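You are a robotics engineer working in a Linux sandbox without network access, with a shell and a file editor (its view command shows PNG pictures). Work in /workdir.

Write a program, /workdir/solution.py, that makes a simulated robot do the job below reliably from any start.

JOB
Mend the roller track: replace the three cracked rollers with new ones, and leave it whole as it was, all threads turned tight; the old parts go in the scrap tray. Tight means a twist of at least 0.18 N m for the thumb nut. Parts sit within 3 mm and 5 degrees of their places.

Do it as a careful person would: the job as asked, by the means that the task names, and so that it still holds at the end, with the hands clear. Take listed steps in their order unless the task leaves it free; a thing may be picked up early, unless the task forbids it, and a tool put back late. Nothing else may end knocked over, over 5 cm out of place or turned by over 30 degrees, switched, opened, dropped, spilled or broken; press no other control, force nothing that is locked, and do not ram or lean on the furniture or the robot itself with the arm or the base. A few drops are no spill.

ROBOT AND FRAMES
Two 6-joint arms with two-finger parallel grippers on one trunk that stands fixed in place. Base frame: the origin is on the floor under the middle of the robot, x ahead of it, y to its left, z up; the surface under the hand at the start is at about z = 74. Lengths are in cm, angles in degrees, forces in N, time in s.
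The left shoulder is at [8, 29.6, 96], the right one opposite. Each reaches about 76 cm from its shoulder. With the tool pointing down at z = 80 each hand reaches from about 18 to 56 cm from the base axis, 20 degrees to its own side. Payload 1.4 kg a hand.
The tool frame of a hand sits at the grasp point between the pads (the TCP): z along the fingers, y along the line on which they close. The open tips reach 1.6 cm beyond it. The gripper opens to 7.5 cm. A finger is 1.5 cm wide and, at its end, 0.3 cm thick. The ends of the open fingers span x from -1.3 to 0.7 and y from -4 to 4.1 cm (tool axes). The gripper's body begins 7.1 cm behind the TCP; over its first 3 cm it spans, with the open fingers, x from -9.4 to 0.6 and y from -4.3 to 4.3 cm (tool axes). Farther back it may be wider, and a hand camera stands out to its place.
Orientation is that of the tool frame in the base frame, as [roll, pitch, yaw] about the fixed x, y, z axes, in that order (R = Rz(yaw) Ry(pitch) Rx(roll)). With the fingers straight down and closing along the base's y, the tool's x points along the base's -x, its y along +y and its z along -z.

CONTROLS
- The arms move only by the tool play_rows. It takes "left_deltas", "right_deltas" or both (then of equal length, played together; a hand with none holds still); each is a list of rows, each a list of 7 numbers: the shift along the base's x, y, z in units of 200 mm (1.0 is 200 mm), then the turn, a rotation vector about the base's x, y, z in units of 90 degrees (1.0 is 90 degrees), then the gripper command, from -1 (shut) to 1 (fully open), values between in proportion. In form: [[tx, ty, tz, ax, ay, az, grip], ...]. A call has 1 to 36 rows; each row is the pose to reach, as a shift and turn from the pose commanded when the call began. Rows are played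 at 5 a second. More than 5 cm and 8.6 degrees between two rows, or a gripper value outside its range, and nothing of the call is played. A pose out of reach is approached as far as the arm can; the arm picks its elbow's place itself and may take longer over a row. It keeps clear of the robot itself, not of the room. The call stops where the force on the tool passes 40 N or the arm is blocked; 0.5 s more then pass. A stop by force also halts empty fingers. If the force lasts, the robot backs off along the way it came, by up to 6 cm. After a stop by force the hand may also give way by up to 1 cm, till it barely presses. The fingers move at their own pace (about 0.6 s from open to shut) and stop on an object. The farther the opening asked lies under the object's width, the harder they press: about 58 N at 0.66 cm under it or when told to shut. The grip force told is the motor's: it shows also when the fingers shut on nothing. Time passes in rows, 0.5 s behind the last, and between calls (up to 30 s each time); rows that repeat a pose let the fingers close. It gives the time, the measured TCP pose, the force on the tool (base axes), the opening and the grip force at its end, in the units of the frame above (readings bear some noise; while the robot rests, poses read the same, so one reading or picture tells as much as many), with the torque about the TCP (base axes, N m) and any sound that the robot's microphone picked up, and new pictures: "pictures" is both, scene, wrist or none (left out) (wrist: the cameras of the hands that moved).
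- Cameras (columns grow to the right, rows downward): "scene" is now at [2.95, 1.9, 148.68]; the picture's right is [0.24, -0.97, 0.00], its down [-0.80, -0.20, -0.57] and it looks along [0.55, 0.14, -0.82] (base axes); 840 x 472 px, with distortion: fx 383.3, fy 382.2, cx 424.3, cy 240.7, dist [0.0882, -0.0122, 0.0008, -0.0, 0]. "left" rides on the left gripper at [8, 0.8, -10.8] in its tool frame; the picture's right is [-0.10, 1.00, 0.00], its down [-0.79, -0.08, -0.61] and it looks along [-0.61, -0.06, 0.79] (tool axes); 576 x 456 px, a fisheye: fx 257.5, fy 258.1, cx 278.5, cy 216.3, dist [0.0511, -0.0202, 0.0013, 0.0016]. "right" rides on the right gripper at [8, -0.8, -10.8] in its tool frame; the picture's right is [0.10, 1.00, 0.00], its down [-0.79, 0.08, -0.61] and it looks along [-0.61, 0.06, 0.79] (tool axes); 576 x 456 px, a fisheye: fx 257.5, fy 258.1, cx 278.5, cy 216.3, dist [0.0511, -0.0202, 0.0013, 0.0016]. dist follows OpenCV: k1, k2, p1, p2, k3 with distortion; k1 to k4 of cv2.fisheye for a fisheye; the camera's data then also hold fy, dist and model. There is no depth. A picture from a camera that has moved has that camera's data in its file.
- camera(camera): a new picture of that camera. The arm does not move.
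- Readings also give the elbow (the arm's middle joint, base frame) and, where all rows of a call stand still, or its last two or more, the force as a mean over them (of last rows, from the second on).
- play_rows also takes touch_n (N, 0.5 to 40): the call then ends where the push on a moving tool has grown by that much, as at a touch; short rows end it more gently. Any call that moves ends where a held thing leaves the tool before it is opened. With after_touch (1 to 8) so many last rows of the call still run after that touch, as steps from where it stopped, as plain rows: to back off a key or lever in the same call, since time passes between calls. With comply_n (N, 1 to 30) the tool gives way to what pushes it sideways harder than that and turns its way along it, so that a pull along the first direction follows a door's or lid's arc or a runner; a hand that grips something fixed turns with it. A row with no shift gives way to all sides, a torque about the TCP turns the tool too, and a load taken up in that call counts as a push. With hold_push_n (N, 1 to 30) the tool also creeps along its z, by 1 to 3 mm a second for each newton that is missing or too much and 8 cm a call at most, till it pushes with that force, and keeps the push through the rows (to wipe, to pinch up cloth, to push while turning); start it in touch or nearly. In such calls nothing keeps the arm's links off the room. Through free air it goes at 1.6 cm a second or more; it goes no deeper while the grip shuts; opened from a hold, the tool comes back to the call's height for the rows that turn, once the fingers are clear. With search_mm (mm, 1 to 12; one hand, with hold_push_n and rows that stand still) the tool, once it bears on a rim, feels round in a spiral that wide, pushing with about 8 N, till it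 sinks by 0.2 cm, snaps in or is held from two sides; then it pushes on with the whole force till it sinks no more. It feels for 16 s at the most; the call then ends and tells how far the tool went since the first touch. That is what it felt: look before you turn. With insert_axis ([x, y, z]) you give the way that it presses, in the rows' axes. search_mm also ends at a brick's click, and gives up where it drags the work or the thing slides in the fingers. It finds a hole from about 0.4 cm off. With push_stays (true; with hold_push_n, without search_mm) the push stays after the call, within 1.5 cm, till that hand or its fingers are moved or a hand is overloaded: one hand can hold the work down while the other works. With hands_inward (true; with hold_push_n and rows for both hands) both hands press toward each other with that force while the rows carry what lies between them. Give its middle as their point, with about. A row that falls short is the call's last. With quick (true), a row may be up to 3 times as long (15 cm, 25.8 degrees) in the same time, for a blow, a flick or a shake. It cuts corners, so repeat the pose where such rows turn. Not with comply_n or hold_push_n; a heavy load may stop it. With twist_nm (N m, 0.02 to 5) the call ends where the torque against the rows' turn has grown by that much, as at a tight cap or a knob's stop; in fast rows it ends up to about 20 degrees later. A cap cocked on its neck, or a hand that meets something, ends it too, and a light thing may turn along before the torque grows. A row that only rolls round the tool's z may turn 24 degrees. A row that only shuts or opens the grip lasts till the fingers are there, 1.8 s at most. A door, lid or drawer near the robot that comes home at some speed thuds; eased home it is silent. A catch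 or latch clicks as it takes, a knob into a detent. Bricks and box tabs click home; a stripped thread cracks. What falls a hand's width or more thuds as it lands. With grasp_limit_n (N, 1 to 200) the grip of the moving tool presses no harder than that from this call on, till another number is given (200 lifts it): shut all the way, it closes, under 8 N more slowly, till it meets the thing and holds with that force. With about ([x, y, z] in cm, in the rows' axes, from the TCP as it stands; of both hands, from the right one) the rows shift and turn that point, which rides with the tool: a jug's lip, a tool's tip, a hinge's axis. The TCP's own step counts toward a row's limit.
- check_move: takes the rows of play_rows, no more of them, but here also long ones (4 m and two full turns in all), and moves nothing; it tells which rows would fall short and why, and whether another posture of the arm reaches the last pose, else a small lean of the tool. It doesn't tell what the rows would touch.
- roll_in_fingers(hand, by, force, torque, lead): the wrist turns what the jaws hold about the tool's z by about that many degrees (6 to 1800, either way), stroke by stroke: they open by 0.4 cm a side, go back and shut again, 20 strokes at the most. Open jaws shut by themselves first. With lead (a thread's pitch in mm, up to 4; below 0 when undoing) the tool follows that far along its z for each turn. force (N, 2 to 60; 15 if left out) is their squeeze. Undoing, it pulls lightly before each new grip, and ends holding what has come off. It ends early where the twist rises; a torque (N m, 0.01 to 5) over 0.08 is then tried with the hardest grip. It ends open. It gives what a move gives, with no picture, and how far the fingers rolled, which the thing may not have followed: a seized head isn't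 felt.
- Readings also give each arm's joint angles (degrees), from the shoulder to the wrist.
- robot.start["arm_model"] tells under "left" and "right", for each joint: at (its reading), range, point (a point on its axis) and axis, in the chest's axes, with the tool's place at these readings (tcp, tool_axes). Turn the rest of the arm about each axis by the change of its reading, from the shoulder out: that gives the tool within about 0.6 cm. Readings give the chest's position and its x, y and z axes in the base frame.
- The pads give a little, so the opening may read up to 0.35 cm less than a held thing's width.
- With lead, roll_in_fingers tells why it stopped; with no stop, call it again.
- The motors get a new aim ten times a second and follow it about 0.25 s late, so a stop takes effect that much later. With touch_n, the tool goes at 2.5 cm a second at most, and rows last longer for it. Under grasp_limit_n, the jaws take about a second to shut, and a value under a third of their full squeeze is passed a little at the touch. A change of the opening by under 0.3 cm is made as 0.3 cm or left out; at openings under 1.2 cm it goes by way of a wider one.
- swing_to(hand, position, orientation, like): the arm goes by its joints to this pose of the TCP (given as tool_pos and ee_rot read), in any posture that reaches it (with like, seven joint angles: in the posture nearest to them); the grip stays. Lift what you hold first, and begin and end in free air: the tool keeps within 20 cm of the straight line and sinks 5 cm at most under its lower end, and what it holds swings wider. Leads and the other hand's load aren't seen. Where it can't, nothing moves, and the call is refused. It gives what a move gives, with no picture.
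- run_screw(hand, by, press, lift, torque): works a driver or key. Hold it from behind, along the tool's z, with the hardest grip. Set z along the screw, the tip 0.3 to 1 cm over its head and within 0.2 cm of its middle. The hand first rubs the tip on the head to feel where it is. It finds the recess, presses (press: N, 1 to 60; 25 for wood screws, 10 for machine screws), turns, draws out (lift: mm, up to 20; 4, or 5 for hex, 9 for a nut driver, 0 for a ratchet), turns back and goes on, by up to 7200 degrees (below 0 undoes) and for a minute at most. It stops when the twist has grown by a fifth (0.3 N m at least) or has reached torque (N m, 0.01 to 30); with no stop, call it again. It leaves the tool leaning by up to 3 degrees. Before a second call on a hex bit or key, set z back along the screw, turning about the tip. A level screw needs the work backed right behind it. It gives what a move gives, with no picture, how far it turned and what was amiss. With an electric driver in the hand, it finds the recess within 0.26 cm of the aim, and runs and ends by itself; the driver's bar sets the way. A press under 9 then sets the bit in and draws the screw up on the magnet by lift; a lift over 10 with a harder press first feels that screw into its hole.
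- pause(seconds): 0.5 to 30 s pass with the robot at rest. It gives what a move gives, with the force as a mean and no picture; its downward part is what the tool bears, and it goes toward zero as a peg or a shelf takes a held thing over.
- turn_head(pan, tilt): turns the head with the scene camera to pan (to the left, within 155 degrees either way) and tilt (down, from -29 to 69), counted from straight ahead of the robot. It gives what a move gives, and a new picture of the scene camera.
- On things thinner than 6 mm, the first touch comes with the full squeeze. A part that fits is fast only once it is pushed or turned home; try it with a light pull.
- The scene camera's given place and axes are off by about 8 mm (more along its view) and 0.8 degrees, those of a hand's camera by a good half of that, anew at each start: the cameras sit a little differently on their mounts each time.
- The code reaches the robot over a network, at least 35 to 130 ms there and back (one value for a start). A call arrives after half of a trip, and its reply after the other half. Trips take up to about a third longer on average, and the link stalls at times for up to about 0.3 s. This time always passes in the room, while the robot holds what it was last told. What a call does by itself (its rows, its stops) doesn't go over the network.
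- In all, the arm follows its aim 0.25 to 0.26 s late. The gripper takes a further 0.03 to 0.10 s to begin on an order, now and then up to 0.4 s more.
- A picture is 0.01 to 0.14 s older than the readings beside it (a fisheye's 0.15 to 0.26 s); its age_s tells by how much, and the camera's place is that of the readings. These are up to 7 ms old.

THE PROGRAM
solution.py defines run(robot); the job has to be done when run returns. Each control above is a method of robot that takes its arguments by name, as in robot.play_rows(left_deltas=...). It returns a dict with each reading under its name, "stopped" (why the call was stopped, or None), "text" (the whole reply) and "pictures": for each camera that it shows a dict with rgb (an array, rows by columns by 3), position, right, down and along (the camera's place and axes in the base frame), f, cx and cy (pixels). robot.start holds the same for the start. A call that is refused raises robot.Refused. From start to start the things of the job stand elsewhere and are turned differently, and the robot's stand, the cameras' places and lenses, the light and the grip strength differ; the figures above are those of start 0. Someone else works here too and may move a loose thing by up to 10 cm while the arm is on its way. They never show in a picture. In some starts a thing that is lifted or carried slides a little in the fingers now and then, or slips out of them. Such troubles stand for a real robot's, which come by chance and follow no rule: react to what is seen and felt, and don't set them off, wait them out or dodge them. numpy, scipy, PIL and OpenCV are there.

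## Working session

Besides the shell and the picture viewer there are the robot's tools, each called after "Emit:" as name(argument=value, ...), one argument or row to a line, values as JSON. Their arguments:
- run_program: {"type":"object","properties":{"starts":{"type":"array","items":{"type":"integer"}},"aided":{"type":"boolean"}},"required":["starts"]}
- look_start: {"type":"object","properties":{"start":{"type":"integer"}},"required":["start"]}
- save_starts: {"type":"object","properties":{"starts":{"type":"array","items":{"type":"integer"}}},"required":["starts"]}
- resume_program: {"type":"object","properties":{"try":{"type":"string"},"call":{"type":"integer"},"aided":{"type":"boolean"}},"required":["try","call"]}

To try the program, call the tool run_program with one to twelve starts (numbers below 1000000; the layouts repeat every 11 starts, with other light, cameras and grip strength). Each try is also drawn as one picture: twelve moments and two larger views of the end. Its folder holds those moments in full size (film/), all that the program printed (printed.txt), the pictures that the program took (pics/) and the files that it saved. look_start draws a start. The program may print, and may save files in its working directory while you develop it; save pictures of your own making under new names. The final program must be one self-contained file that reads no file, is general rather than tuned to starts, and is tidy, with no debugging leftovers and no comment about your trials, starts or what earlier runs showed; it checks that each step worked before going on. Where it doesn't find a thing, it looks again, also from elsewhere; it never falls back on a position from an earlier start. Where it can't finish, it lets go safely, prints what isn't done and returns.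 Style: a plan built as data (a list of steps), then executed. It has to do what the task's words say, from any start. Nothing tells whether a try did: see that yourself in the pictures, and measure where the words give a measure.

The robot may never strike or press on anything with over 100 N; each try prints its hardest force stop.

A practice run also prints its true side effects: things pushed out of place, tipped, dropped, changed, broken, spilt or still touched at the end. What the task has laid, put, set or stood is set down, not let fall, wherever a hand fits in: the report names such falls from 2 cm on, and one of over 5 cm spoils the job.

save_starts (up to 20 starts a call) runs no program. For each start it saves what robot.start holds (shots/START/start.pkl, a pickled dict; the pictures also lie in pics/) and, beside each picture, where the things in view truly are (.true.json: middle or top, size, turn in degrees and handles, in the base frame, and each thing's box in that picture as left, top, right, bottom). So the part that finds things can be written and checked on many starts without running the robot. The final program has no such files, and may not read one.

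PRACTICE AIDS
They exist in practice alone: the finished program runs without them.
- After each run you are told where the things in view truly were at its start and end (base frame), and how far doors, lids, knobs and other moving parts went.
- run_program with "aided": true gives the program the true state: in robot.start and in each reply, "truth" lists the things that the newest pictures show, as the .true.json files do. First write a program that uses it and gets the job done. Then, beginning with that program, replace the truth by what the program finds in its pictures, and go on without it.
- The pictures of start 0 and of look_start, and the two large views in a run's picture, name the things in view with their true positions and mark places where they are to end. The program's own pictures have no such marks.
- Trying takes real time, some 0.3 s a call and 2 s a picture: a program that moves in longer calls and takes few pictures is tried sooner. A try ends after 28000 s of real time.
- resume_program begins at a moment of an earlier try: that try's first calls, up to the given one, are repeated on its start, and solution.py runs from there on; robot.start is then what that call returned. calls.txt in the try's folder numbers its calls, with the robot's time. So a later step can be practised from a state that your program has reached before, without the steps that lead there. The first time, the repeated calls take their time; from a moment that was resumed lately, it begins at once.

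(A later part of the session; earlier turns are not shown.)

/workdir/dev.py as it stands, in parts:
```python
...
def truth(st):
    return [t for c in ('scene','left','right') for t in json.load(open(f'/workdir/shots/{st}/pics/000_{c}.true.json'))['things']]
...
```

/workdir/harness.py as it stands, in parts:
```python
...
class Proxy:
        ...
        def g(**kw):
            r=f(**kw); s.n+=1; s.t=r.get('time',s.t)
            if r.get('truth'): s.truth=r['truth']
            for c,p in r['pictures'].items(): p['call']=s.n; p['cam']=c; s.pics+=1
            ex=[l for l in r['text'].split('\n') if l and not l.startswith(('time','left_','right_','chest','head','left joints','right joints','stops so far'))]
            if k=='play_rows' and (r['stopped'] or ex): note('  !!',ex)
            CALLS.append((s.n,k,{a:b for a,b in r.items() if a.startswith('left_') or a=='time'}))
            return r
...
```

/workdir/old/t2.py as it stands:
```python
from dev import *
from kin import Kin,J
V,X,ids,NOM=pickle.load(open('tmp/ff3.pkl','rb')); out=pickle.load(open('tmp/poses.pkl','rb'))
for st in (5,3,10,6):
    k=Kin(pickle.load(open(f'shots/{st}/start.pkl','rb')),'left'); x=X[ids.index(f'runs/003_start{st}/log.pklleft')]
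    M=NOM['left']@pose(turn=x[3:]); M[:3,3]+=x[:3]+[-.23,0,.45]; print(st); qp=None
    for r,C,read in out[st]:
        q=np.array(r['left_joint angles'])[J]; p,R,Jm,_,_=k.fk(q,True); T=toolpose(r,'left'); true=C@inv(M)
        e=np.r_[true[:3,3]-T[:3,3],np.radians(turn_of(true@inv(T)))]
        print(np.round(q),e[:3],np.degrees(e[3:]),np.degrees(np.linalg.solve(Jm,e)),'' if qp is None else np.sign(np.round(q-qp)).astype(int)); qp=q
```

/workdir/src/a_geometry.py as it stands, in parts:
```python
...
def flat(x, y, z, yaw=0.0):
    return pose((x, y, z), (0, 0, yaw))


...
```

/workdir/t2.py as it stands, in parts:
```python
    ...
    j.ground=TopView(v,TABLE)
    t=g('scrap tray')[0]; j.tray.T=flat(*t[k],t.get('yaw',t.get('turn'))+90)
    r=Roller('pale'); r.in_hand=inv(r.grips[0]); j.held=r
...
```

```bash
cd /workdir; cat src/g_job.py; cat harness.py build.py dev.py
```

```text
# ---------------------------------------------------------------- the steps

STROKE = (-75, 69)  # yaws of the hand between which it turns the nut
CLIMB = PITCH * (STROKE[1] - STROKE[0]) / 360
TILT = 8.3  # a roller tilted so far clears the near rail and still fits under the far bar
TIGHT = 0.38  # N m as read: well over the 0.18 asked, also after the wrist's own friction
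OFFSETS = [(0, 0), (0, 0), (-1, 0), (0, 1), (0, -1), (1, 0), (-1, 1), (1, -1), (-1, -1), (1, 1)]


class Job(Handler):
    def __init__(self, robot):
        super().__init__(robot)
        self.idle_arm = Arm(robot, "right")
        self.surveyed, self.threaded, self.tight = False, True, True
        self.lanes = [-3.5, -0.3, 3.1, 1.4, -1.9]
        # Where the pictures place the bar and the nut while the stud centres them.
        self.bar_bias, self.nut_bias = np.zeros(3), np.zeros(3)

    # ------------------------------------------------------------ taking stock

    def find_track(self):
        """Finds the track from the head, which is turned if need be; gives the picture."""
        self.travel(ASIDE)
        for pan, tilt in ((None, None), (25, 50), (0, 50), (12, 60)):
            if pan is not None:
                self.robot.turn_head(pan=pan, tilt=tilt)
            scene = self.scene()
            guesses = TopView(scene, TABLE + 6).search(TRACK_PATTERN, np.arange(-45, 46, 3), 0.3, 2)
            fit = self.catch_track(scene, guesses) if guesses else None
            note("track in scene", fit and (fit.share, fit.count))
            if fit and fit.share > 0.45:
                self.track = fit.T
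                return scene
        raise Trouble("the track is not to be seen")

    def survey(self):
        """Learns how the cameras and the fingers truly sit, and where everything is."""
        arm = self.arm
        self.idle_arm.move(hand_pose((28, -38, 97)))
        for lookout in (hand_pose((42, 32, 104), 0, 65), hand_pose((42, 40, 104), 25, 75), ASIDE):
            arm.move(lookout)
            if arm.find_mount():
                break
        scene = self.find_track()
        self.rollers = []
        for slot in SLOTS:
            top = scene.project(apply(self.track, [(x, slot, 5.4) for x in np.arange(-5, 6)]))
            colour = "blue" if scene.sample(scene.tint["blue"], top).mean() > 0.5 else "pale"
            self.rollers.append(Roller(colour, in_slot(slot)))
        if sum(roller.cracked for roller in self.rollers) != 3:
            raise Trouble("the three cracked rollers are not told from the others")
        in_scene = self.fit_track(scene).T
        self.track, sightings = levelled(in_scene, TABLE), []
        for at, yaw, lean in (((-10, 0, 15), 0, 10), ((-6, 10, 12), 0, 35), ((-6, -10, 12), 0, 35),
                              ((-RAIL, 0, 13), STROKE[1], 0), ((-RAIL, 0, 13), STROKE[0], 0)):
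            arm.settle(self.track @ hand_pose(at, yaw, lean))
            fit = self.catch_track(arm.look(), [self.track])
            note("sighting", fit.share, twist_of(fit.T))
            if fit.share < 0.55 or sightings and np.linalg.norm((fit.T - self.track)[:3, 3]) > 2.5:
                raise Trouble("the track is not where it was")
            sightings.append((arm.tool, fit.T))
            if len(sightings) in (1, 5):
                self.track = arm.find_skew(sightings)
        fix = self.track @ inv(in_scene)
        self.scene_fix, scene.place, arm.view = fix @ self.scene_fix, fix @ scene.place, None
        self.ground = TopView(scene, TABLE)
        self.tray.T = next(iter(self.search(self.tray, scene, [2.4])), None)
        places = sorted(self.search(Roller("blue"), scene, [2.4])[:3], key=lambda T: T[1, 3])
        self.rollers += [Roller("blue", T=T) for T in (places + [None] * 3)[:3]]
        self.surveyed = True
        note("survey", twist_of(arm.skew), twist_of(self.track), [r.colour for r in self.rollers], [T[:3, 3] for T in places], self.tray.T[:3, 3])

    def far_tip(self):
        """Where the held roller's far axle is in the track."""
        return apply(self.held_in_track(), (AXLE_REACH, 0, 0))

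    def is_hooked(self):
        """Whether the hand holds a roller whose far axle is under the far bar."""
        return isinstance(self.held, Roller) and bool((np.abs(self.far_tip() - (8.7, 0, 4.1)) < (1.1, 15, 0.6)).all())

    def get_clear(self):
        """Lifts the hand out of the work; it keeps hold of a part that is free to come along."""
        arm, part = self.arm, self.held
        arm.play([arm.aim] * 2, may_stop=True)
        if part and (arm.width < part.width - 0.7 or self.is_hooked()):
            self.unseat(part)
            self.held = None
        if not self.held:
            arm.play([arm.aim] * 2, [np.clip(arm.width + 1.2, 3.5, 7.5)] * 2, may_stop=True)
        arm.play(arm.line(self.aloft(raised(arm.aim, 2)), pace=0.4), may_stop=True)

    def take_stock(self):
        if not self.surveyed:
            return self.survey()
        self.ground = TopView(self.find_track(), TABLE)
        self.track = levelled(self.track, TABLE)
        if self.held and self.held.name != "cracked roller":
            self.put_aside()
        if not self.held and self.bar.aside:
            self.look_over_rollers()

    def look_over_rollers(self):
        """Finds the sound rollers that have left their seats; tells whether there are none."""
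        doubtful = []
        for side in (1, -1):
            self.travel(self.track @ hand_pose((-7, 7.8 * side, 12), 0, 30))
            self.observe()
            doubtful += [r for r in self.rollers if r.seat is not None and r.seat[1, 3] * side > 0
                         and not r.cracked and not self.sits_well(r)]
        for roller in doubtful:
            self.look_for(roller)
        return all(roller.seat is not None for roller in doubtful)

    def check_rollers(self):
        if not self.look_over_rollers():
            raise Trouble("a roller is out of its slots")

    # ------------------------------------------------------------ the nut

    def nut_rise(self):
        return (self.nut.seat - on_stud(0, 0))[2, 3]

    def nut_hand(self, rise, yaw):
        return self.track @ on_stud(rise, yaw) @ self.nut.grips[0]

    def swing(self, rise, begin, end, climb=0.0, step=8.0):
        """Rows that turn the hand round the stud."""
        count = int(np.ceil(abs(end - begin) / step))
        return self.arm.line(self.nut_hand(rise, begin)) + [
            self.nut_hand(rise + climb * t, begin + (end - begin) * t) for t in np.arange(1, count + 1) / count]

    def grip_nut(self, yaw):
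        self.nut.seat = seat = on_stud(self.nut_rise(), yaw)
        self.find(self.nut)
        self.take(self.nut)
        self.held, self.nut.seat = None, seat

    def regrip_nut(self, begin, end, look):
        arm, rise = self.arm, self.nut_rise()
        arm.set_jaws(4.3)
        path = self.swing(rise, begin, end)
        arm.play(path + arm.shiver(path[-1]))
        self.nut.seat = on_stud(rise, end)
        if look:
            self.steer(lambda: self.see(self.nut) @ self.nut.grips[0], 0.15, 2)
        arm.set_jaws(0)
        if abs(arm.width - self.nut.width) > 0.4:
            self.unseat(self.nut)
            raise Trouble("the thumb nut is not between the fingers")

    def comes_off(self, hand):
        """A light pull on the nut, from that pose of the hand; it is undone if the thread holds."""
        low = self.arm.tool[2, 3]
        self.arm.move(raised(hand, 1.3))
        note("pull", self.arm.tool[2, 3] - low, self.arm.reading("force"))
        if self.arm.tool[2, 3] - low > 0.45:
            return True
        self.arm.move(hand)
        return False

    def unscrew_nut(self):
        (begin, end), self.tight = STROKE, False
        self.grip_nut(begin)
        for stroke in range(1, 25):
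            self.arm.play(self.swing(self.nut_rise(), begin, end, CLIMB))
            self.nut.seat = seat = on_stud(min(self.nut_rise() + CLIMB, THREAD_LENGTH), end)
            if self.nut_rise() > THREAD_LENGTH - 0.12:
                self.hold(self.nut)
                self.see_held()
                self.nut_bias = np.clip((self.held_in_track() - seat)[:3, 3], -0.25, 0.25)
                note("nut bias", stroke, self.nut_bias)
                if self.comes_off(self.track @ seat @ self.nut.grips[0]):
                    self.threaded = False
                    return
                self.held, self.nut.seat = None, seat
            self.regrip_nut(end, begin, stroke % 4 == 0)
        raise Trouble("the thumb nut does not come off")

    def remove_nut(self):
        if self.nut.seat is None:
            self.find(self.nut)
        if self.nut.seat is None:
            self.take(self.nut)
        else:
            self.unscrew_nut()
        self.lift()
        self.put_aside()

    def start_nut(self):
        """Sets the nut on the stud and turns it till the thread holds against a pull."""
        arm, (end, begin), rests = self.arm, STROKE, STUD_TOP - 6.2
        self.find(self.nut)
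        if self.nut.seat is None:
            self.take(self.nut)
            self.lift_to_fit()
        else:
            self.unscrew_nut()
        self.travel(self.hand_for(self.track @ on_stud(2.4, begin)))
        for dx, dy in OFFSETS[:6]:
            shift = pose(self.nut_bias + (0.2 * dx, 0.2 * dy, 0))
            self.bring(shift @ on_stud(rests + 0.45, begin))
            arm.rub(self.hand_for(self.track @ shift @ on_stud(rests - 0.15, begin)))
            note("nut rubbed", (self.held_in_track() - on_stud(0, 0))[:3, 3], arm.reading("force"))
            hands = [self.hand_for(self.track @ on_stud(THREAD_LENGTH, yaw)) for yaw in np.linspace(begin, end, 21)]
            arm.play(arm.line(arm.bearing_down(hands[0], 2.5))
                     + [stepped(T, step_between(hands[0], arm.bearing_down(hands[0], 2.5))) for T in hands[1:]])
            note("nut turned", (self.held_in_track() - on_stud(0, 0))[:3, 3], arm.reading("force"))
            if not self.comes_off(hands[-1]):
                self.held, self.nut.seat, self.threaded = None, on_stud(THREAD_LENGTH - CLIMB, end), True
                return
            arm.settle(raised(hands[-1], 1.6), raised(hands[0], 1.6))
        raise Trouble("the thumb nut does not take the thread")

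    def tighten_nut(self):
        arm, (end, begin) = self.arm, STROKE
        if arm.opening > 0:
            self.grip_nut(begin)
        else:
            self.regrip_nut(end, begin, True)
        for stroke in range(1, 25):
            rise = self.nut_rise()
            path = self.swing(rise - 0.1, begin, end, -CLIMB, 8 if rise > 0.15 else 4.2)
            free = arm.play(path, may_stop=True, twist_nm=0.25)
            yaw = end if free else yaw_of(inv(self.track) @ arm.tool @ inv(self.nut.grips[0])) - 90
            self.nut.seat = on_stud(max(rise - CLIMB * (begin - yaw) / (begin - end), 0), yaw)
            self.regrip_nut(yaw, begin, stroke % 4 == 0 or not free)
            if (not free or rise == 0) and self.twist_home():
                break
        else:
            raise Trouble("the thumb nut does not get tight")
        rise = self.nut_rise()
        note("tight after", stroke, rise)
        arm.set_jaws(4.3)
        arm.move(raised(arm.aim, 5), pace=0.6)
        if rise > 0.3:
            self.unscrew_nut()
            raise Trouble("the thumb nut binds before it is down")
        self.nut.seat, self.tight = on_stud(0, 0), True

    def twist_home(self):
        """Turns the nut on by small steps while reading the twist; tells whether it is tight."""
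        twists = []
        for yaw in STROKE[1] - np.arange(3, 46, 3):
            self.arm.play([self.nut_hand(self.nut_rise(), yaw)] * 3)
            twists.append(self.arm.reading("moment")[2])
            if np.mean(twists[-2:]) > TIGHT:
                break
        note("twists", np.array(twists))
        if np.mean(sorted(twists)[-2:]) > 0.8 * TIGHT:
            return True
        self.regrip_nut(yaw, STROKE[1], True)
        return False

    # ------------------------------------------------------------ the bar

    def remove_bar(self):
        self.find(self.bar)
        seated = self.bar.seat is not None
        self.take(self.bar)
        if seated:
            self.see_held()
            height = (self.held_in_track() - BAR_SEAT)[2, 3]
            self.push(raised(BAR_SEAT, 1.1))
            guided = self.push(raised(BAR_SEAT, 2.1)) - BAR_SEAT
            self.bar_bias = np.clip((*guided[:2, 3], height), -0.25, 0.25)
            note("bar bias", self.bar_bias, guided[2, 3])
            if guided[2, 3] < 1.2:
                self.push(BAR_SEAT)
                raise Trouble("the guide bar does not come up")
        self.lift()
        self.put_aside()

    def seat_bar(self):
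        arm, seat, rests = self.arm, pose(self.bar_bias) @ BAR_SEAT, STUD_TOP - RAIL_TOP
        self.find(self.bar)
        if self.bar.seat is not None:
            return
        self.take(self.bar)
        self.lift_to_fit()
        self.travel(self.hand_for(self.track @ raised(seat, rests + 1.3)))
        for dx, dy in OFFSETS:
            place = pose((0.2 * dx, 0.2 * dy, rests)) @ seat
            self.bring(raised(place, 0.45))
            arm.rub(self.hand_for(self.track @ place))
            note("bar rubbed", (self.held_in_track() - seat)[:3, 3], arm.reading("force"))
            arm.press(arm.bearing_down(self.hand_for(self.track @ place), 3.5))
            self.observe()
            note("bar pressed", twist_of(inv(seat) @ self.held_in_track()), arm.reading("force"))
            if (self.held_in_track() - place)[2, 3] < -0.35:
                break
            arm.settle(self.hand_for(self.track @ raised(place, 0.8)), pace=0.4)
        else:
            raise Trouble("the guide bar does not find the stud")
        for yaw in (0, 0.8, -0.8, 1.5, -1.5):
            if self.push(raised(seat, 0.7) @ pose(turn=(0, 0, yaw)))[2, 3] < seat[2, 3] + 1.15:
                break
            self.push(raised(seat, 1.9) @ pose(turn=(0, 0, yaw)))
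        got = inv(seat) @ self.push(raised(seat, -0.6))
        note("bar down", yaw, twist_of(got), arm.reading("force"))
        if got[2, 3] > 0.35:
            arm.move(self.hand_for(self.track @ raised(seat, rests + 1.3)), pace=0.3)
            raise Trouble("the guide bar does not go down")
        self.let_go(BAR_SEAT)
        self.find(self.bar)
        if self.bar.seat is None:
            raise Trouble("the guide bar is not in its seat")

    # ------------------------------------------------------------ the rollers

    def work_free(self):
        """Tilts a roller that is held in the track and draws its far axle from under the bar."""
        tip = self.far_tip()
        if self.is_hooked():
            slot = min(SLOTS, key=lambda slot: abs(slot - tip[1]))
            for place in ((8.85, 4.03, 4), (8.8, 4.05, TILT), (8.0, 4.15, TILT), (6.7, 4.3, TILT)):
                self.push(in_slot(slot, *place))
                note("draw", self.far_tip(), self.arm.reading("force"))
            if self.is_hooked():
                raise Trouble("the roller does not come out")
        elif (np.abs(tip - (7.5, 0, 2)) < (1, 16, 2)).all():
            self.arm.press(self.track @ pose((-0.8, 0, 0.4)) @ inv(self.track) @ self.arm.aim)

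    def scrap_roller(self, roller):
        if self.held is not roller:
            fell_in = roller.seat is None and self.in_tray(levelled(roller.T, TABLE + 2))
            if not self.look_for(roller):
                if fell_in:
                    return self.rollers.remove(roller)
                raise Trouble("the cracked roller is not to be seen")
            self.take(roller)
            self.work_free()
            self.lift()
        self.find(self.tray)
        self.tray.T = (self.best_grip(self.tray, self.tray.T) or [self.tray.T])[0]
        for lane in self.lanes:
            places = [self.tray.T @ pose((-0.5, lane, 0), (roll, 0, 0)) for roll in (-12, -20, -30)]
            places = [T for T in places if self.arm.reaches(self.hand_for(T))]
            note("lane", lane, len(places), twist_of(self.tray.T))
            if places and self.lower(places[0]):
                break
            self.arm.move(self.aloft(self.arm.aim))
        else:
            raise Trouble("there is no room in the scrap tray")
        self.let_go()
        self.lanes.append(self.lanes.pop(self.lanes.index(lane)))
        self.rollers.remove(roller)

    def fit_roller(self, slot):
        """Takes a sound roller, one that lies on the track before any other, and seats it."""
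        arm = self.arm
        roller = min((r for r in self.rollers if r.seat is None and not r.cracked),
                     key=lambda r: np.inf if r.T is None else np.linalg.norm((r.T - self.track)[:2, 3]))
        self.find(roller)
        if roller.seat is not None:
            raise Trouble("the roller is in a seat already")
        self.take(roller)
        self.work_free()
        self.lift_to_fit()
        self.travel(self.hand_for(self.track @ in_slot(slot, 6.6, 7.5, TILT)))
        for side, lift in OFFSETS:
            y, z = slot + 0.17 * side, 4.55 + 0.2 * lift
            self.bring(in_slot(y, 7.2, z, TILT))
            note("before", apply(self.held_in_track(), (AXLE_REACH, 0, 0)), turn_of(self.held_in_track()))
            sweep = [in_slot(y + 0.3 * np.sin(k * np.pi / 3), min(7.3 + 0.3 * k, 8.5), z - 0.03 * k, TILT)
                     for k in range(1, 13)]
            arm.play([self.hand_for(self.track @ place) for place in sweep])
            self.push(in_slot(y, 8.7, z - 0.3, TILT))
            tip = self.far_tip()
            note("pushed", tip, arm.reading("force"))
            if tip[0] > 8.15 and abs(tip[2] - 4.05) < 0.3:
                break
            arm.settle(self.hand_for(self.track @ in_slot(slot, 7.0, 4.6, TILT)), pace=0.3)
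        else:
            self.lift()
            raise Trouble("the axle does not find its slot")
        for place in ((9.3, 4.0, 8), (9.2, 4.0, 4), (8.75, 3.75, -0.3)):
            got = self.push(in_slot(slot, *place))
            note("down", apply(got, (AXLE_REACH, 0, 0)), turn_of(got), arm.reading("force"))
        self.let_go(in_slot(slot))
        self.find(roller)
        if roller.seat is None:
            raise Trouble("the roller is not in its slots")

    # ------------------------------------------------------------ the end

    def inspect(self):
        self.travel(self.track @ hand_pose((-9, 0, 14), 0, 20))
        self.observe()
        if not self.sits_well(self.bar):
            print("The guide bar is screwed down, but the last picture leaves a doubt about its seat.")
        self.travel(ASIDE)


# ---------------------------------------------------------------- the plan

def make_plan(job):
    """The steps that are left, as (what, method, arguments)."""
    cracked = [roller for roller in job.rollers if roller.cracked]
    gaps = [slot for slot in SLOTS if job.roller_in(slot) in [None] + cracked]
    plan = [("scrap the loose cracked roller", "scrap_roller", (r,)) for r in cracked if r.seat is None]
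    if gaps and not job.nut.aside:
        plan += [("take off the near thumb nut", "remove_nut", ())]
    if gaps and not job.bar.aside:
        plan += [("take off the near guide bar", "remove_bar", ())]
    for slot in sorted(gaps, key=lambda slot: job.roller_in(slot) is not None):
        number = SLOTS.index(slot) + 1
        if job.roller_in(slot):
            plan += [(f"scrap cracked roller {number}", "scrap_roller", (job.roller_in(slot),))]
        plan += [(f"fit a sound roller as number {number}", "fit_roller", (slot,))]
    if gaps or job.bar.aside:
        plan += [("check the rollers", "check_rollers", ())]
    if gaps or job.bar.seat is None:
        plan += [("put the guide bar back", "seat_bar", ())]
    if gaps or job.nut.seat is None or not job.threaded:
        plan += [("start the thumb nut", "start_nut", ())]
    if gaps or not job.tight:
        plan += [("tighten the thumb nut", "tighten_nut", ())]
    return plan + [("look the track over and clear the hand", "inspect", ())]

# ---- development harness
import pickle,io,base64,zlib,traceback,time as _time
np.set_printoptions(precision=2,suppress=True,linewidth=200)
class Proxy:
    def __init__(s,r,n=0): s._r=r; s.n=n; s.start=r.start; s.Refused=r.Refused; s.t=r.start.get('time',0); s.truth=r.start.get('truth'); s.pics=0
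    def __getattr__(s,k):
        f=getattr(s._r,k)
        def g(**kw):
            r=f(**kw); s.n+=1; s.t=r.get('time',s.t)
            if r.get('truth'): s.truth=r['truth']
            for c,p in r['pictures'].items(): p['call']=s.n; p['cam']=c; s.pics+=1
            ex=[l for l in r['text'].split('\n') if l and not l.startswith(('time','left_','right_','chest','head','left joints','right joints','stops so far'))]
            if k=='play_rows' and (r['stopped'] or ex): note('  !!',ex)
            CALLS.append((s.n,k,{a:b for a,b in r.items() if a.startswith('left_') or a=='time'}))
            return r
        return g
FITS=[];CALLS=[];P=None;LOG=[]
def note(*a):
    LOG.append(' '.join([f'[{P.n} {P.t:.0f}s]']+[str(np.round(x,2) if isinstance(x,(float,np.ndarray,np.floating)) else x) for x in a])); open('log.txt','a').write(LOG[-1]+'\n')
def _dumps(o):
    class K(pickle.Pickler):
        def persistent_id(s,x):
            if isinstance(x,Proxy): return 'ROBOT'
            if isinstance(x,type) and globals().get(x.__name__) is x and x.__name__ in ('Job','Arm','Box','Cylinder','Line','Roller','Bar','Nut','Tray','TopView','View'): return x.__name__
    b=io.BytesIO(); K(b,2).dump(o); return b.getvalue()
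def _loads(b):
    class U(pickle.Unpickler):
        def persistent_load(s,x): return P if x=='ROBOT' else globals()[x]
    return U(io.BytesIO(b)).load()
_Fit=Fit
class Fit(_Fit):
    def __init__(s,view,shapes,*a,**kw):
        _Fit.__init__(s,view,shapes,*a,**kw)
        if not hasattr(view,'zfree'): view.zfree=zlib.compress(view.free.tobytes(),1)
        FITS.append(dict(call=view.lens.get('call'),cam=view.lens.get('cam'),place=view.place.copy(),free=view.zfree,shapes=shapes,a=a,kw=kw,T=s.T,share=s.share,count=s.count))
def snapshot(job,name):
    import copy
    j=copy.copy(job); j.arm=copy.copy(job.arm); j.arm.view=None; j.idle_arm=copy.copy(job.idle_arm); j.idle_arm.reply={a:b for a,b in job.idle_arm.reply.items() if a not in('pictures','truth')}
    j.arm.reply={a:b for a,b in job.arm.reply.items() if a not in('pictures','truth')}
    if j.ground: j.ground=copy.copy(j.ground); j.ground.maps={'table':np.round(j.ground.maps['table'],1)}; j.ground.points=j.ground.seen=None
    open(f'state_{P.n}_{name}.pkl','wb').write(zlib.compress(_dumps((j,P.n))))
def restore(b):
    job,n=_loads(zlib.decompress(b))
    g=job.ground
    if g: g.points=np.dstack([np.moveaxis(np.indices(g.SIZE),0,-1)*g.CELL+g.CORNER,np.full(g.SIZE,g.height)])
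    for r in job.rollers:
        q=Roller(r.colour); q.seat,q.T,q.in_hand,q.aside=r.seat,r.T,r.in_hand,r.aside; r.__dict__.update(q.__dict__)
    for k,v in Job(P).__dict__.items(): job.__dict__.setdefault(k,v)
    return job,n
def run(robot):
    global P
    P=Proxy(robot); t0=_time.time(); troubles=[]
    try:
        job=Job(P); fresh=True
        if STATE: job,P.n=restore(base64.b64decode(STATE)); fresh=RECOVER
        for attempt in range(TROUBLES+1):
            try:
                what='stock'
                if fresh:
                    if attempt or STATE: snapshot(job,'trouble'); job.get_clear()
                    job.take_stock()
                fresh=True
                plan=[(p[0],p[0],p[1:]) for p in PLAN] if PLAN else make_plan(job)
                for what,name,args in plan:
                    snapshot(job,name); note('STEP',what)
                    f=getattr(job,name,None)
                    f(*args) if f else globals()[name](job,*args)
                snapshot(job,'end'); note('DONE'); print('DONE'); break
            except (Trouble,robot.Refused) as e:
                note('TROUBLE',what,e,[(f.name,f.lineno) for f in traceback.extract_tb(e.__traceback__)[1:]]); print(f'[{P.n}] {what}: {str(e)[:90]}')
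                troubles.append(what)
                if troubles[-3:]==[what]*3 or attempt==TROUBLES: snapshot(job,'trouble'); break
    except Exception: note(traceback.format_exc()); print(traceback.format_exc()[-600:])
    finally:
        open('fits.pkl','wb').write(_dumps((FITS,CALLS))); print(f'pics {P.pics} real {_time.time()-t0:.0f}s')
"""build.py [state=glob] [plan=list] [extra=file] [troubles=n] [recover=1]"""
import sys,glob,base64
a=dict(x.split('=',1) for x in sys.argv[1:])
s=''.join(open(f).read() for f in sorted(glob.glob('src/[a-z]_*.py')))
st=None
if 'state' in a:
    f,=glob.glob(a['state']); print(f); st=base64.b64encode(open(f,'rb').read()).decode()
s+=open('harness.py').read()+f'\nSTATE={st!r}\nPLAN={a.get("plan")}\nTROUBLES={a.get("troubles",8)}\nRECOVER={a.get("recover",0)}\n'+(open(a['extra']).read() if 'extra' in a else '')
compile(s,'solution.py','exec'); open('solution.py','w').write(s)
import glob,pickle,sys,json,os
for _f in sorted(glob.glob('/workdir/src/[a-z]_*.py')): exec(open(_f).read())
np.set_printoptions(precision=2,suppress=True,linewidth=170)
def toolpose(r,h='left'):
    T=np.eye(4); T[:3,:3]=Rotation.from_euler('xyz',r[h+'_ee_rot'],degrees=True).as_matrix(); T[:3,3]=r[h+'_tool_pos']; return T
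def draw(view,fits,s=2,crop=None,label=None):
    im=(255*np.clip(view.lens['rgb']/max(90,np.percentile(view.lens['rgb'],99.5)),0,1)**.7).astype(np.uint8)[:,:,::-1]
    im=cv2.resize(np.ascontiguousarray(im),None,fx=s,fy=s,interpolation=cv2.INTER_CUBIC)
    for c in cv2.findContours(cv2.resize(view.free,None,fx=s,fy=s,interpolation=0),cv2.RETR_LIST,cv2.CHAIN_APPROX_NONE)[0]: im[c[:,0,1],c[:,0,0]]=(160,160,0)
    for f in fits:
        if not hasattr(f,'last'): continue
        uv,n,miss,clear,col,P=f.last; uv=view.project(apply(f.T,P))
        for p,m,c in zip(uv,miss,clear):
            cv2.circle(im,tuple(np.round(((p+.5)*s-.5)*4).astype(int)),4,(0,255,0) if abs(m)<1.2 and c>.15 else (0,0,255) if c>.15 else (255,0,255),-1,cv2.LINE_AA,2)
    if crop: x,y,w,h=crop; im=np.ascontiguousarray(im[int(y*s):int((y+h)*s),int(x*s):int((x+w)*s)])
    if label: cv2.putText(im,label,(4,16),0,.55,(0,0,0),3); cv2.putText(im,label,(4,16),0,.55,(0,255,255),1)
    return im
def tile(ims,cols,out='/workdir/tmp/a.png'):
    h=max(i.shape[0] for i in ims); w=max(i.shape[1] for i in ims)
    ims=[np.pad(i,((0,h-i.shape[0]),(0,w-i.shape[1]),(0,0))) for i in ims]
    while len(ims)%cols: ims.append(np.zeros_like(ims[0]))
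    cv2.imwrite(out,np.vstack([np.hstack(ims[i:i+cols]) for i in range(0,len(ims),cols)]))
def truth(st):
    return [t for c in ('scene','left','right') for t in json.load(open(f'/workdir/shots/{st}/pics/000_{c}.true.json'))['things']]
import io,zlib
def loads(b):
    class U(pickle.Unpickler):
        def persistent_load(s,x): return None if x=='ROBOT' else globals()[x]
    return U(io.BytesIO(b)).load()
def rundir(r): return glob.glob(f'/workdir/runs/{r}*')[0]
def fits(r): return loads(open(rundir(r)+'/fits.pkl','rb').read())
def picture(r,call,cam='left'):
    cams=[int(l.split()[0]) for l in open(rundir(r)+'/calls.txt') if l.split()[-1] in('camera','turn_head')]
    files=sorted((f for f in glob.glob(rundir(r)+'/pics/*.png') if int(os.path.basename(f).split('_')[0])>0),key=lambda f:int(os.path.basename(f).split('_')[0]))
    p=files[cams.index(call)-len(cams)][:-4]
    j=json.load(open(p+'.json')); j['rgb']=cv2.imread(p+'.png')[:,:,::-1].copy(); return j
def view_of(r,f):
    v=View(picture(r,f['call'],f['cam'])); v.place=f['place']; v.free=np.frombuffer(zlib.decompress(f['free']),np.uint8).reshape(v.free.shape).copy(); return v
def redo(r,f,v=None): return Fit(v or view_of(r,f),f['shapes'],*f['a'],**f['kw'])
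def show(r,calls,cols=2,s=1.5,crop=(40,0,500,330)):
    F,_=fits(r); ims=[]; calls=[min({f['call'] for f in F},key=lambda x:abs(x-c)) for c in calls]
    for c in calls:
        fs=[f for f in F if f['call']==c]; best={}
        for f in fs:
            k=len(f['shapes'])
            if k not in best or f['count']>best[k]['count']: best[k]=f
        v=view_of(r,fs[0]); ims.append(draw(v,[redo(r,f,v) for f in best.values()],s,crop,f"{c} "+' '.join(f"{f['share']:.2f}/{f['count']}" for f in best.values())))
    tile(ims,cols)
```

```bash
cd /workdir; python -c "
from dev import *
for t in truth(0): print({k:v for k,v in t.items()})
" | cut -c1-260
```

```text
{'name': 'track frame', 'centre': [54.3, 12.7, 77.6], 'size': [32.4, 19.4, 7.3], 'yaw': -84.0, 'tilt': 0, 'foot_top_z': [74.0, 81.3], 'box': [351, 198, 499, 287]}
{'name': 'blue roller', 'centre': [41.6, 46.4, 76.4], 'size': [3.2, 3.2, 17.8], 'yaw': -66.0, 'tilt': 90, 'foot_top_z': [74.6, 78.2], 'box': [263, 225, 281, 291]}
{'name': 'blue roller', 'centre': [53.5, 20.5, 78.0], 'size': [3.2, 3.2, 17.8], 'yaw': -84.0, 'tilt': 90, 'foot_top_z': [76.4, 79.6], 'box': [384, 204, 409, 255]}
{'name': 'blue roller', 'centre': [43.8, 41.7, 76.4], 'size': [3.2, 3.2, 17.8], 'yaw': -66.0, 'tilt': 90, 'foot_top_z': [74.6, 78.2], 'box': [288, 231, 304, 286]}
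{'name': 'blue roller', 'centre': [54.5, 10.1, 78.0], 'size': [3.2, 3.2, 17.8], 'yaw': -84.0, 'tilt': 90, 'foot_top_z': [76.4, 79.6], 'box': [431, 209, 451, 261]}
{'name': 'blue roller', 'centre': [55.0, 4.9, 78.0], 'size': [3.2, 3.2, 17.8], 'yaw': -84.0, 'tilt': 90, 'foot_top_z': [76.4, 79.6], 'box': [454, 211, 473, 264]}
{'name': 'blue roller', 'centre': [45.9, 36.9, 76.4], 'size': [3.2, 3.2, 17.8], 'yaw': -66.0, 'tilt': 90, 'foot_top_z': [74.6, 78.2], 'box': [312, 238, 328, 282]}
{'name': 'guide bar', 'centre': [45.6, 11.9, 79.4], 'size': [32.4, 2.0, 1.6], 'yaw': -84.0, 'tilt': 0, 'foot_top_z': [78.6, 80.2], 'box': [350, 250, 486, 277]}
{'name': 'guide bar', 'centre': [62.9, 13.5, 79.4], 'size': [32.4, 2.0, 1.6], 'yaw': -84.0, 'tilt': 0, 'foot_top_z': [78.6, 80.2], 'box': [370, 192, 471, 213]}
{'name': 'thumb nut', 'centre': [45.6, 11.9, 80.9], 'size': [2.9, 2.9, 1.5], 'yaw': -84.0, 'tilt': 0, 'foot_top_z': [80.2, 81.7], 'box': [418, 253, 431, 267]}
{'name': 'thumb nut', 'centre': [62.9, 13.5, 80.9], 'size': [2.9, 2.9, 1.5], 'yaw': -84.0, 'tilt': 0, 'foot_top_z': [80.2, 81.7], 'box': [429, 193, 441, 205]}
{'name': 'cracked roller', 'centre': [53.0, 25.6, 78.0], 'size': [3.2, 3.2, 17.8], 'yaw': -84.0, 'tilt': 90, 'foot_top_z': [76.4, 79.6], 'box': [369, 209, 388, 253]}
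{'name': 'cracked roller', 'centre': [54.0, 15.3, 78.0], 'size': [3.2, 3.2, 17.8], 'yaw': -84.0, 'tilt': 90, 'foot_top_z': [76.4, 79.6], 'box': [408, 207, 430, 257]}
{'name': 'cracked roller', 'centre': [55.5, -0.2, 78.0], 'size': [3.2, 3.2, 17.8], 'yaw': -84.0, 'tilt': 90, 'foot_top_z': [76.4, 79.6], 'box': [479, 223, 494, 242]}
{'name': 'scrap', 'top': [52.8, -13.3, 74.4], 'size': [13.4, 21.9], 'yaw': -90.0}
{'name': 'roller rest', 'centre': [43.8, 41.6, 74.6], 'size': [15.2, 11.0, 1.3], 'yaw': -66.0, 'tilt': 0, 'foot_top_z': [74.0, 75.3], 'box': [263, 234, 334, 281]}
{'name': 'track frame', 'centre': [54.3, 12.7, 77.6], 'size': [32.4, 19.4, 7.3], 'yaw': -84.0, 'tilt': 0, 'foot_top_z': [74.0, 81.3], 'box': [120, 184, 327, 296]}
{'name': 'blue roller', 'centre': [41.6, 46.4, 76.4], 'size': [3.2, 3.2, 17.8], 'yaw': -66.0, 'tilt': 90, 'foot_top_z': [74.6, 78.2], 'box': [407, 119, 447, 215]}
{'name': 'blue roller', 'centre': [53.5, 20.5, 78.0], 'size': [3.2, 3.2, 17.8], 'yaw': -84.0, 'tilt': 90, 'foot_top_z': [76.4, 79.6], 'box': [251, 225, 289, 291]}
{'name': 'blue roller', 'centre': [43.8, 41.7, 76.4], 'size': [3.2, 3.2, 17.8], 'yaw': -66.0, 'tilt': 90, 'foot_top_z': [74.6, 78.2], 'box': [377, 136, 420, 228]}
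{'name': 'blue roller', 'centre': [54.5, 10.1, 78.0], 'size': [3.2, 3.2, 17.8], 'yaw': -84.0, 'tilt': 90, 'foot_top_z': [76.4, 79.6], 'box': [214, 251, 234, 299]}
{'name': 'blue roller', 'centre': [55.0, 4.9, 78.0], 'size': [3.2, 3.2, 17.8], 'yaw': -84.0, 'tilt': 90, 'foot_top_z': [76.4, 79.6], 'box': [160, 242, 173, 252]}
{'name': 'blue roller', 'centre': [45.9, 36.9, 76.4], 'size': [3.2, 3.2, 17.8], 'yaw': -66.0, 'tilt': 90, 'foot_top_z': [74.6, 78.2], 'box': [344, 152, 393, 240]}
{'name': 'guide bar', 'centre': [45.6, 11.9, 79.4], 'size': [32.4, 2.0, 1.6], 'yaw': -84.0, 'tilt': 0, 'foot_top_z': [78.6, 80.2], 'box': [115, 199, 318, 255]}
{'name': 'guide bar', 'centre': [62.9, 13.5, 79.4], 'size': [32.4, 2.0, 1.6], 'yaw': -84.0, 'tilt': 0, 'foot_top_z': [78.6, 80.2], 'box': [214, 281, 328, 310]}
{'name': 'thumb nut', 'centre': [45.6, 11.9, 80.9], 'size': [2.9, 2.9, 1.5], 'yaw': -84.0, 'tilt': 0, 'foot_top_z': [80.2, 81.7]}
{'name': 'thumb nut', 'centre': [62.9, 13.5, 80.9], 'size': [2.9, 2.9, 1.5], 'yaw': -84.0, 'tilt': 0, 'foot_top_z': [80.2, 81.7], 'box': [232, 301, 249, 315]}
{'name': 'cracked roller', 'centre': [53.0, 25.6, 78.0], 'size': [3.2, 3.2, 17.8], 'yaw': -84.0, 'tilt': 90, 'foot_top_z': [76.4, 79.6], 'box': [286, 220, 317, 288]}
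{'name': 'cracked roller', 'centre': [54.0, 15.3, 78.0], 'size': [3.2, 3.2, 17.8], 'yaw': -84.0, 'tilt': 90, 'foot_top_z': [76.4, 79.6], 'box': [218, 231, 260, 296]}
{'name': 'cracked roller', 'centre': [55.5, -0.2, 78.0], 'size': [3.2, 3.2, 17.8], 'yaw': -84.0, 'tilt': 90, 'foot_top_z': [76.4, 79.6], 'box': [135, 245, 161, 270]}
{'name': 'scrap', 'top': [52.8, -13.3, 74.4], 'size': [13.4, 21.9], 'yaw': -90.0}
{'name': 'roller rest', 'centre': [43.8, 41.6, 74.6], 'size': [15.2, 11.0, 1.3], 'yaw': -66.0, 'tilt': 0, 'foot_top_z': [74.0, 75.3], 'box': [340, 135, 426, 221]}
{'name': 'track frame', 'centre': [54.3, 12.7, 77.6], 'size': [32.4, 19.4, 7.3], 'yaw': -84.0, 'tilt': 0, 'foot_top_z': [74.0, 81.3], 'box': [268, 222, 454, 307]}
{'name': 'blue roller', 'centre': [41.6, 46.4, 76.4], 'size': [3.2, 3.2, 17.8], 'yaw': -66.0, 'tilt': 90, 'foot_top_z': [74.6, 78.2], 'box': [496, 207, 527, 271]}
{'name': 'blue roller', 'centre': [53.5, 20.5, 78.0], 'size': [3.2, 3.2, 17.8], 'yaw': -84.0, 'tilt': 90, 'foot_top_z': [76.4, 79.6]}
{'name': 'blue roller', 'centre': [43.8, 41.7, 76.4], 'size': [3.2, 3.2, 17.8], 'yaw': -66.0, 'tilt': 90, 'foot_top_z': [74.6, 78.2], 'box': [478, 213, 509, 277]}
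{'name': 'blue roller', 'centre': [54.5, 10.1, 78.0], 'size': [3.2, 3.2, 17.8], 'yaw': -84.0, 'tilt': 90, 'foot_top_z': [76.4, 79.6], 'box': [327, 259, 343, 310]}
{'name': 'blue roller', 'centre': [55.0, 4.9, 78.0], 'size': [3.2, 3.2, 17.8], 'yaw': -84.0, 'tilt': 90, 'foot_top_z': [76.4, 79.6], 'box': [303, 258, 330, 309]}
{'name': 'blue roller', 'centre': [45.9, 36.9, 76.4], 'size': [3.2, 3.2, 17.8], 'yaw': -66.0, 'tilt': 90, 'foot_top_z': [74.6, 78.2], 'box': [459, 219, 489, 283]}
{'name': 'guide bar', 'centre': [45.6, 11.9, 79.4], 'size': [32.4, 2.0, 1.6], 'yaw': -84.0, 'tilt': 0, 'foot_top_z': [78.6, 80.2], 'box': [270, 237, 458, 268]}
{'name': 'guide bar', 'centre': [62.9, 13.5, 79.4], 'size': [32.4, 2.0, 1.6], 'yaw': -84.0, 'tilt': 0, 'foot_top_z': [78.6, 80.2], 'box': [269, 302, 342, 319]}
{'name': 'thumb nut', 'centre': [45.6, 11.9, 80.9], 'size': [2.9, 2.9, 1.5], 'yaw': -84.0, 'tilt': 0, 'foot_top_z': [80.2, 81.7]}
{'name': 'thumb nut', 'centre': [62.9, 13.5, 80.9], 'size': [2.9, 2.9, 1.5], 'yaw': -84.0, 'tilt': 0, 'foot_top_z': [80.2, 81.7]}
{'name': 'cracked roller', 'centre': [53.0, 25.6, 78.0], 'size': [3.2, 3.2, 17.8], 'yaw': -84.0, 'tilt': 90, 'foot_top_z': [76.4, 79.6], 'box': [415, 260, 438, 281]}
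{'name': 'cracked roller', 'centre': [54.0, 15.3, 78.0], 'size': [3.2, 3.2, 17.8], 'yaw': -84.0, 'tilt': 90, 'foot_top_z': [76.4, 79.6]}
{'name': 'cracked roller', 'centre': [55.5, -0.2, 78.0], 'size': [3.2, 3.2, 17.8], 'yaw': -84.0, 'tilt': 90, 'foot_top_z': [76.4, 79.6], 'box': [277, 256, 298, 308]}
{'name': 'scrap', 'top': [52.8, -13.3, 74.4], 'size': [13.4, 21.9], 'yaw': -90.0}
{'name': 'roller rest', 'centre': [43.8, 41.6, 74.6], 'size': [15.2, 11.0, 1.3], 'yaw': -66.0, 'tilt': 0, 'foot_top_z': [74.0, 75.3], 'box': [454, 215, 512, 268]}
```

```bash
cd /workdir; python - <<'E'
s=open('t2.py').read()
s=s.replace("t=g('scrap tray')[0]; j.tray.T=flat(*t[k],t.get('yaw',t.get('turn'))+90)","t=g('scrap')[0]; j.tray.T=flat(*t['top'][:2],76,t['yaw']+90)")
open('t2.py','w').write(s)
E
python t2.py
```

```text
0 2 0.58 nut [-15.49  -0.08] bar [-21.52  -0.05] roller [-12.33  41.52] tray [ 52.8 -13.3] [[1, 1, 1], [1, 1, 1], [1, 1, 1]] True 1.0
1 2 0.71 nut [-15.43   0.08] bar [-21.46  -0.1 ] roller [-21.66  22.77] tray [57.8 -8.3] [[1, 1, 1], [1, 1, 1], [1, 1, 1]] True 1.0
2 2 0.64 nut [-15.44  -0.02] bar [-21.5    0.14] roller [-11.88  27.07] tray [ 52.8 -13.3] [[1, 1, 1], [1, 1, 1], [1, 1, 1]] True 1.0
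3 2 0.58 nut [-15.47   0.12] bar [-21.5    0.15] roller [-14.14  27.13] tray [52.8 -8.3] [[1, 1, 1], [1, 1, 1], [1, 1, 1]] True 1.0
4 2 0.57 nut [-15.49  -0.08] bar [-21.52  -0.05] roller [-18.34  21.64] tray [ 52.8 -13.3] [[1, 1, 1], [1, 1, 1], [1, 1, 1]] True 1.2
5 2 0.53 nut [-15.44  -0.02] bar [-21.45   0.1 ] roller [-17.7   23.59] tray [ 52.8 -13.3] [[1, 1, 1], [1, 1, 1], [1, 1, 1]] True 1.0
6 2 0.74 nut [-15.45  -0.12] bar [-21.45  -0.  ] roller [-10.43  50.05] tray [ 52.8 -13.3] [[1, 1, 1], [1, 1, 1], [1, 1, 1]] True 1.1
7 2 0.75 nut [-15.36   0.04] bar [-21.38  -0.04] roller [-16.89  20.35] tray [ 52.8 -13.3] [[1, 1, 1], [1, 1, 1], [1, 1, 1]] True 1.1
8 2 0.7 nut [-15.6    0.07] bar [-21.61  -0.12] roller [-17.88  24.12] tray [ 52.8 -13.3] [[1, 1, 1], [1, 1, 1], [1, 1, 1]] True 1.1
9 2 0.68 nut [-15.53  -0.11] bar [-21.56   0.03] roller [-15.    28.84] tray [52.8 -8.3] [[1, 1, 1], [1, 1, 1], [1, 1, 1]] True 1.0
10 2 0.39 nut [-15.49   0.02] bar [-21.55   0.07] roller [-8.34 37.47] tray [ 52.8 -13.3] [[1, 1, 1], [1, 1, 1], [1, 1, 1]] True 1.0
[np.True_, np.True_, np.True_, np.True_, np.True_] [np.True_, np.True_, np.True_]
```

```bash
cd /workdir; sed -i 's/if fit and fit.share > 0.45:/if fit and fit.share > 0.38:/' src/g_job.py; python build.py
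```

```text
(no output)
```

Emit:
run_program(
  starts=[0,1,2],
)

```text
start 0: the program ran to its end; ended at 1373 s after 665 calls; force stops 0; side effects: none; picture: runs/020_start0/film.png
truly, at the start (base frame, cm): track frame middle [54.3, 12.7, 77.6], turned -84.0 degrees; blue roller middle [41.6, 46.4, 76.4], turned -66.0 degrees; blue roller middle [53.5, 20.5, 78.0], turned -84.0 degrees; blue roller middle [43.8, 41.7, 76.4], turned -66.0 degrees; blue roller middle [54.5, 10.1, 78.0], turned -84.0 degrees; blue roller middle [55.0, 4.9, 78.0], turned -84.0 degrees; blue roller middle [45.9, 36.9, 76.4], turned -66.0 degrees; guide bar middle [45.6, 11.9, 79.4], turned -84.0 degrees; guide bar middle [62.9, 13.5, 79.4], turned -84.0 degrees; thumb nut middle [45.6, 11.9, 80.9], turned -84.0 degrees; thumb nut middle [62.9, 13.5, 80.9], turned -84.0 degrees; cracked roller middle [53.0, 25.6, 78.0], turned -84.0 degrees; cracked roller middle [54.0, 15.3, 78.0], turned -84.0 degrees; cracked roller middle [55.5, -0.2, 78.0], turned -84.0 degrees; scrap top [52.8, -13.3, 74.4], turned -90.0 degrees; roller rest middle [43.8, 41.6, 74.6], turned -66.0 degrees
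truly, at the end (base frame, cm): track frame middle [54.2, 12.7, 77.6], turned -84.0 degrees; blue roller middle [54.2, 15.3, 78.0], turned -84.0 degrees; blue roller middle [53.5, 20.5, 78.0], turned -84.0 degrees; blue roller middle [55.6, -0.2, 78.0], turned -84.0 degrees; blue roller middle [54.5, 10.0, 78.0], turned -84.0 degrees; blue roller middle [55.0, 4.8, 78.0], turned -84.0 degrees; blue roller middle [53.1, 25.7, 78.0], turned -84.0 degrees; guide bar middle [45.6, 11.9, 79.4], turned -84.0 degrees; guide bar middle [62.9, 13.5, 79.4], turned -84.0 degrees; thumb nut middle [45.6, 11.8, 80.9], turned -62.0 degrees; thumb nut middle [62.9, 13.5, 80.9], turned -84.0 degrees; cracked roller middle [52.4, -18.1, 76.0], turned -90.0 degrees; cracked roller middle [53.0, -14.2, 76.0], turned -85.0 degrees; cracked roller middle [52.5, -10.2, 76.0], turned -91.0 degrees; scrap top [52.8, -13.1, 74.4], turned -91.0 degrees; glasses case middle [37.8, -42.0, 75.8], turned -3.0 degrees
[453] put the guide bar back: the guide bar does not go down
[478] put the guide bar back: the guide bar is not where it was
DONE
pics 222 real 1781s

start 1: the program ran to its end; ended at 1027 s after 517 calls; force stops 0; side effects: none; picture: runs/020_start1/film.png
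truly, at the start (base frame, cm): track frame middle [55.5, 19.2, 77.6], turned -86.0 degrees; blue roller middle [49.3, 51.7, 76.4], turned -95.0 degrees; blue roller middle [54.9, 27.0, 78.0], turned -86.0 degrees; blue roller middle [48.9, 46.5, 76.4], turned -95.0 degrees; blue roller middle [55.6, 16.6, 78.0], turned -86.0 degrees; blue roller middle [56.0, 11.4, 78.0], turned -86.0 degrees; blue roller middle [48.5, 41.3, 76.4], turned -95.0 degrees; guide bar middle [46.8, 18.6, 79.4], turned -86.0 degrees; guide bar middle [64.1, 19.8, 79.4], turned -86.0 degrees; thumb nut middle [46.8, 18.6, 80.9], turned -86.0 degrees; thumb nut middle [64.1, 19.8, 80.9], turned -86.0 degrees; cracked roller middle [54.5, 32.2, 78.0], turned -86.0 degrees; cracked roller middle [55.3, 21.8, 78.0], turned -86.0 degrees; cracked roller middle [56.4, 6.2, 78.0], turned -86.0 degrees; scrap top [57.8, -8.3, 74.4], turned -90.0 degrees; roller rest middle [48.9, 46.4, 74.6], turned -95.0 degrees
truly, at the end (base frame, cm): track frame middle [55.4, 19.2, 77.6], turned -86.0 degrees; blue roller middle [56.3, 6.3, 78.0], turned -86.0 degrees; blue roller middle [54.9, 27.1, 78.0], turned -86.0 degrees; blue roller middle [55.3, 21.9, 78.0], turned -86.0 degrees; blue roller middle [55.6, 16.7, 78.0], turned -86.0 degrees; blue roller middle [56.0, 11.5, 78.0], turned -86.0 degrees; blue roller middle [54.5, 32.3, 78.0], turned -86.0 degrees; guide bar middle [46.8, 18.7, 79.4], turned -86.0 degrees; guide bar middle [64.1, 19.8, 79.4], turned -86.0 degrees; thumb nut middle [46.8, 18.6, 80.9], turned 15.0 degrees; thumb nut middle [64.1, 19.8, 80.9], turned -86.0 degrees; cracked roller middle [57.7, -12.2, 76.0], turned -87.0 degrees; cracked roller middle [57.3, -3.5,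 76.0], turned -97.0 degrees; cracked roller middle [57.3, -8.2, 76.0], turned -91.0 degrees; scrap top [57.8, -7.9, 74.4], turned -91.0 degrees; glasses case middle [42.8, -37.0, 75.8], turned -3.0 degrees
DONE
pics 153 real 1252s

start 2: the program ran to its end; ended at 1252 s after 680 calls; force stops 0; side effects: none; picture: runs/020_start2/film.png
truly, at the start (base frame, cm): track frame middle [53.8, 13.7, 77.6], turned -80.0 degrees; blue roller middle [56.9, 49.8, 76.4], turned -120.0 degrees; blue roller middle [52.4, 21.4, 78.0], turned -80.0 degrees; blue roller middle [54.3, 45.3, 76.4], turned -120.0 degrees; blue roller middle [54.2, 11.1, 78.0], turned -80.0 degrees; blue roller middle [55.2, 6.0, 78.0], turned -80.0 degrees; blue roller middle [51.7, 40.8, 76.4], turned -120.0 degrees; guide bar middle [45.2, 12.1, 79.4], turned -80.0 degrees; guide bar middle [62.3, 15.2, 79.4], turned -80.0 degrees; thumb nut middle [45.2, 12.1, 80.9], turned -80.0 degrees; thumb nut middle [62.3, 15.2, 80.9], turned -80.0 degrees; cracked roller middle [51.4, 26.5, 78.0], turned -80.0 degrees; cracked roller middle [53.3, 16.2, 78.0], turned -80.0 degrees; cracked roller middle [56.1, 0.9, 78.0], turned -80.0 degrees; scrap top [52.8, -13.3, 74.4], turned -90.0 degrees; scrap tray middle [52.8, -13.3, 76.0], turned -90.0 degrees
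truly, at the end (base frame, cm): track frame middle [53.8, 13.7, 77.6], turned -80.0 degrees; blue roller middle [56.2, 1.0, 78.0], turned -80.0 degrees; blue roller middle [52.4, 21.4, 78.0], turned -80.0 degrees; blue roller middle [53.4, 16.3, 78.0], turned -80.0 degrees; blue roller middle [54.2, 11.2, 78.0], turned -80.0 degrees; blue roller middle [55.1, 6.1, 78.0], turned -80.0 degrees; blue roller middle [51.4, 26.5, 78.0], turned -79.0 degrees; guide bar middle [45.3, 12.1, 79.4], turned -80.0 degrees; guide bar middle [62.3, 15.2, 79.4], turned -80.0 degrees; thumb nut middle [45.2, 12.1, 80.9], turned -164.0 degrees; thumb nut middle [62.3, 15.2, 80.9], turned -80.0 degrees; cracked roller middle [52.3, -16.9, 76.0], turned -86.0 degrees; cracked roller middle [52.4, -8.7, 76.0], turned -99.0 degrees; cracked roller middle [52.3, -12.7, 76.0], turned -92.0 degrees; scrap top [52.8, -12.9, 74.4], turned -91.0 degrees; glasses case middle [37.8, -42.0, 75.8], turned -3.0 degrees
DONE
pics 182 real 1643s
```

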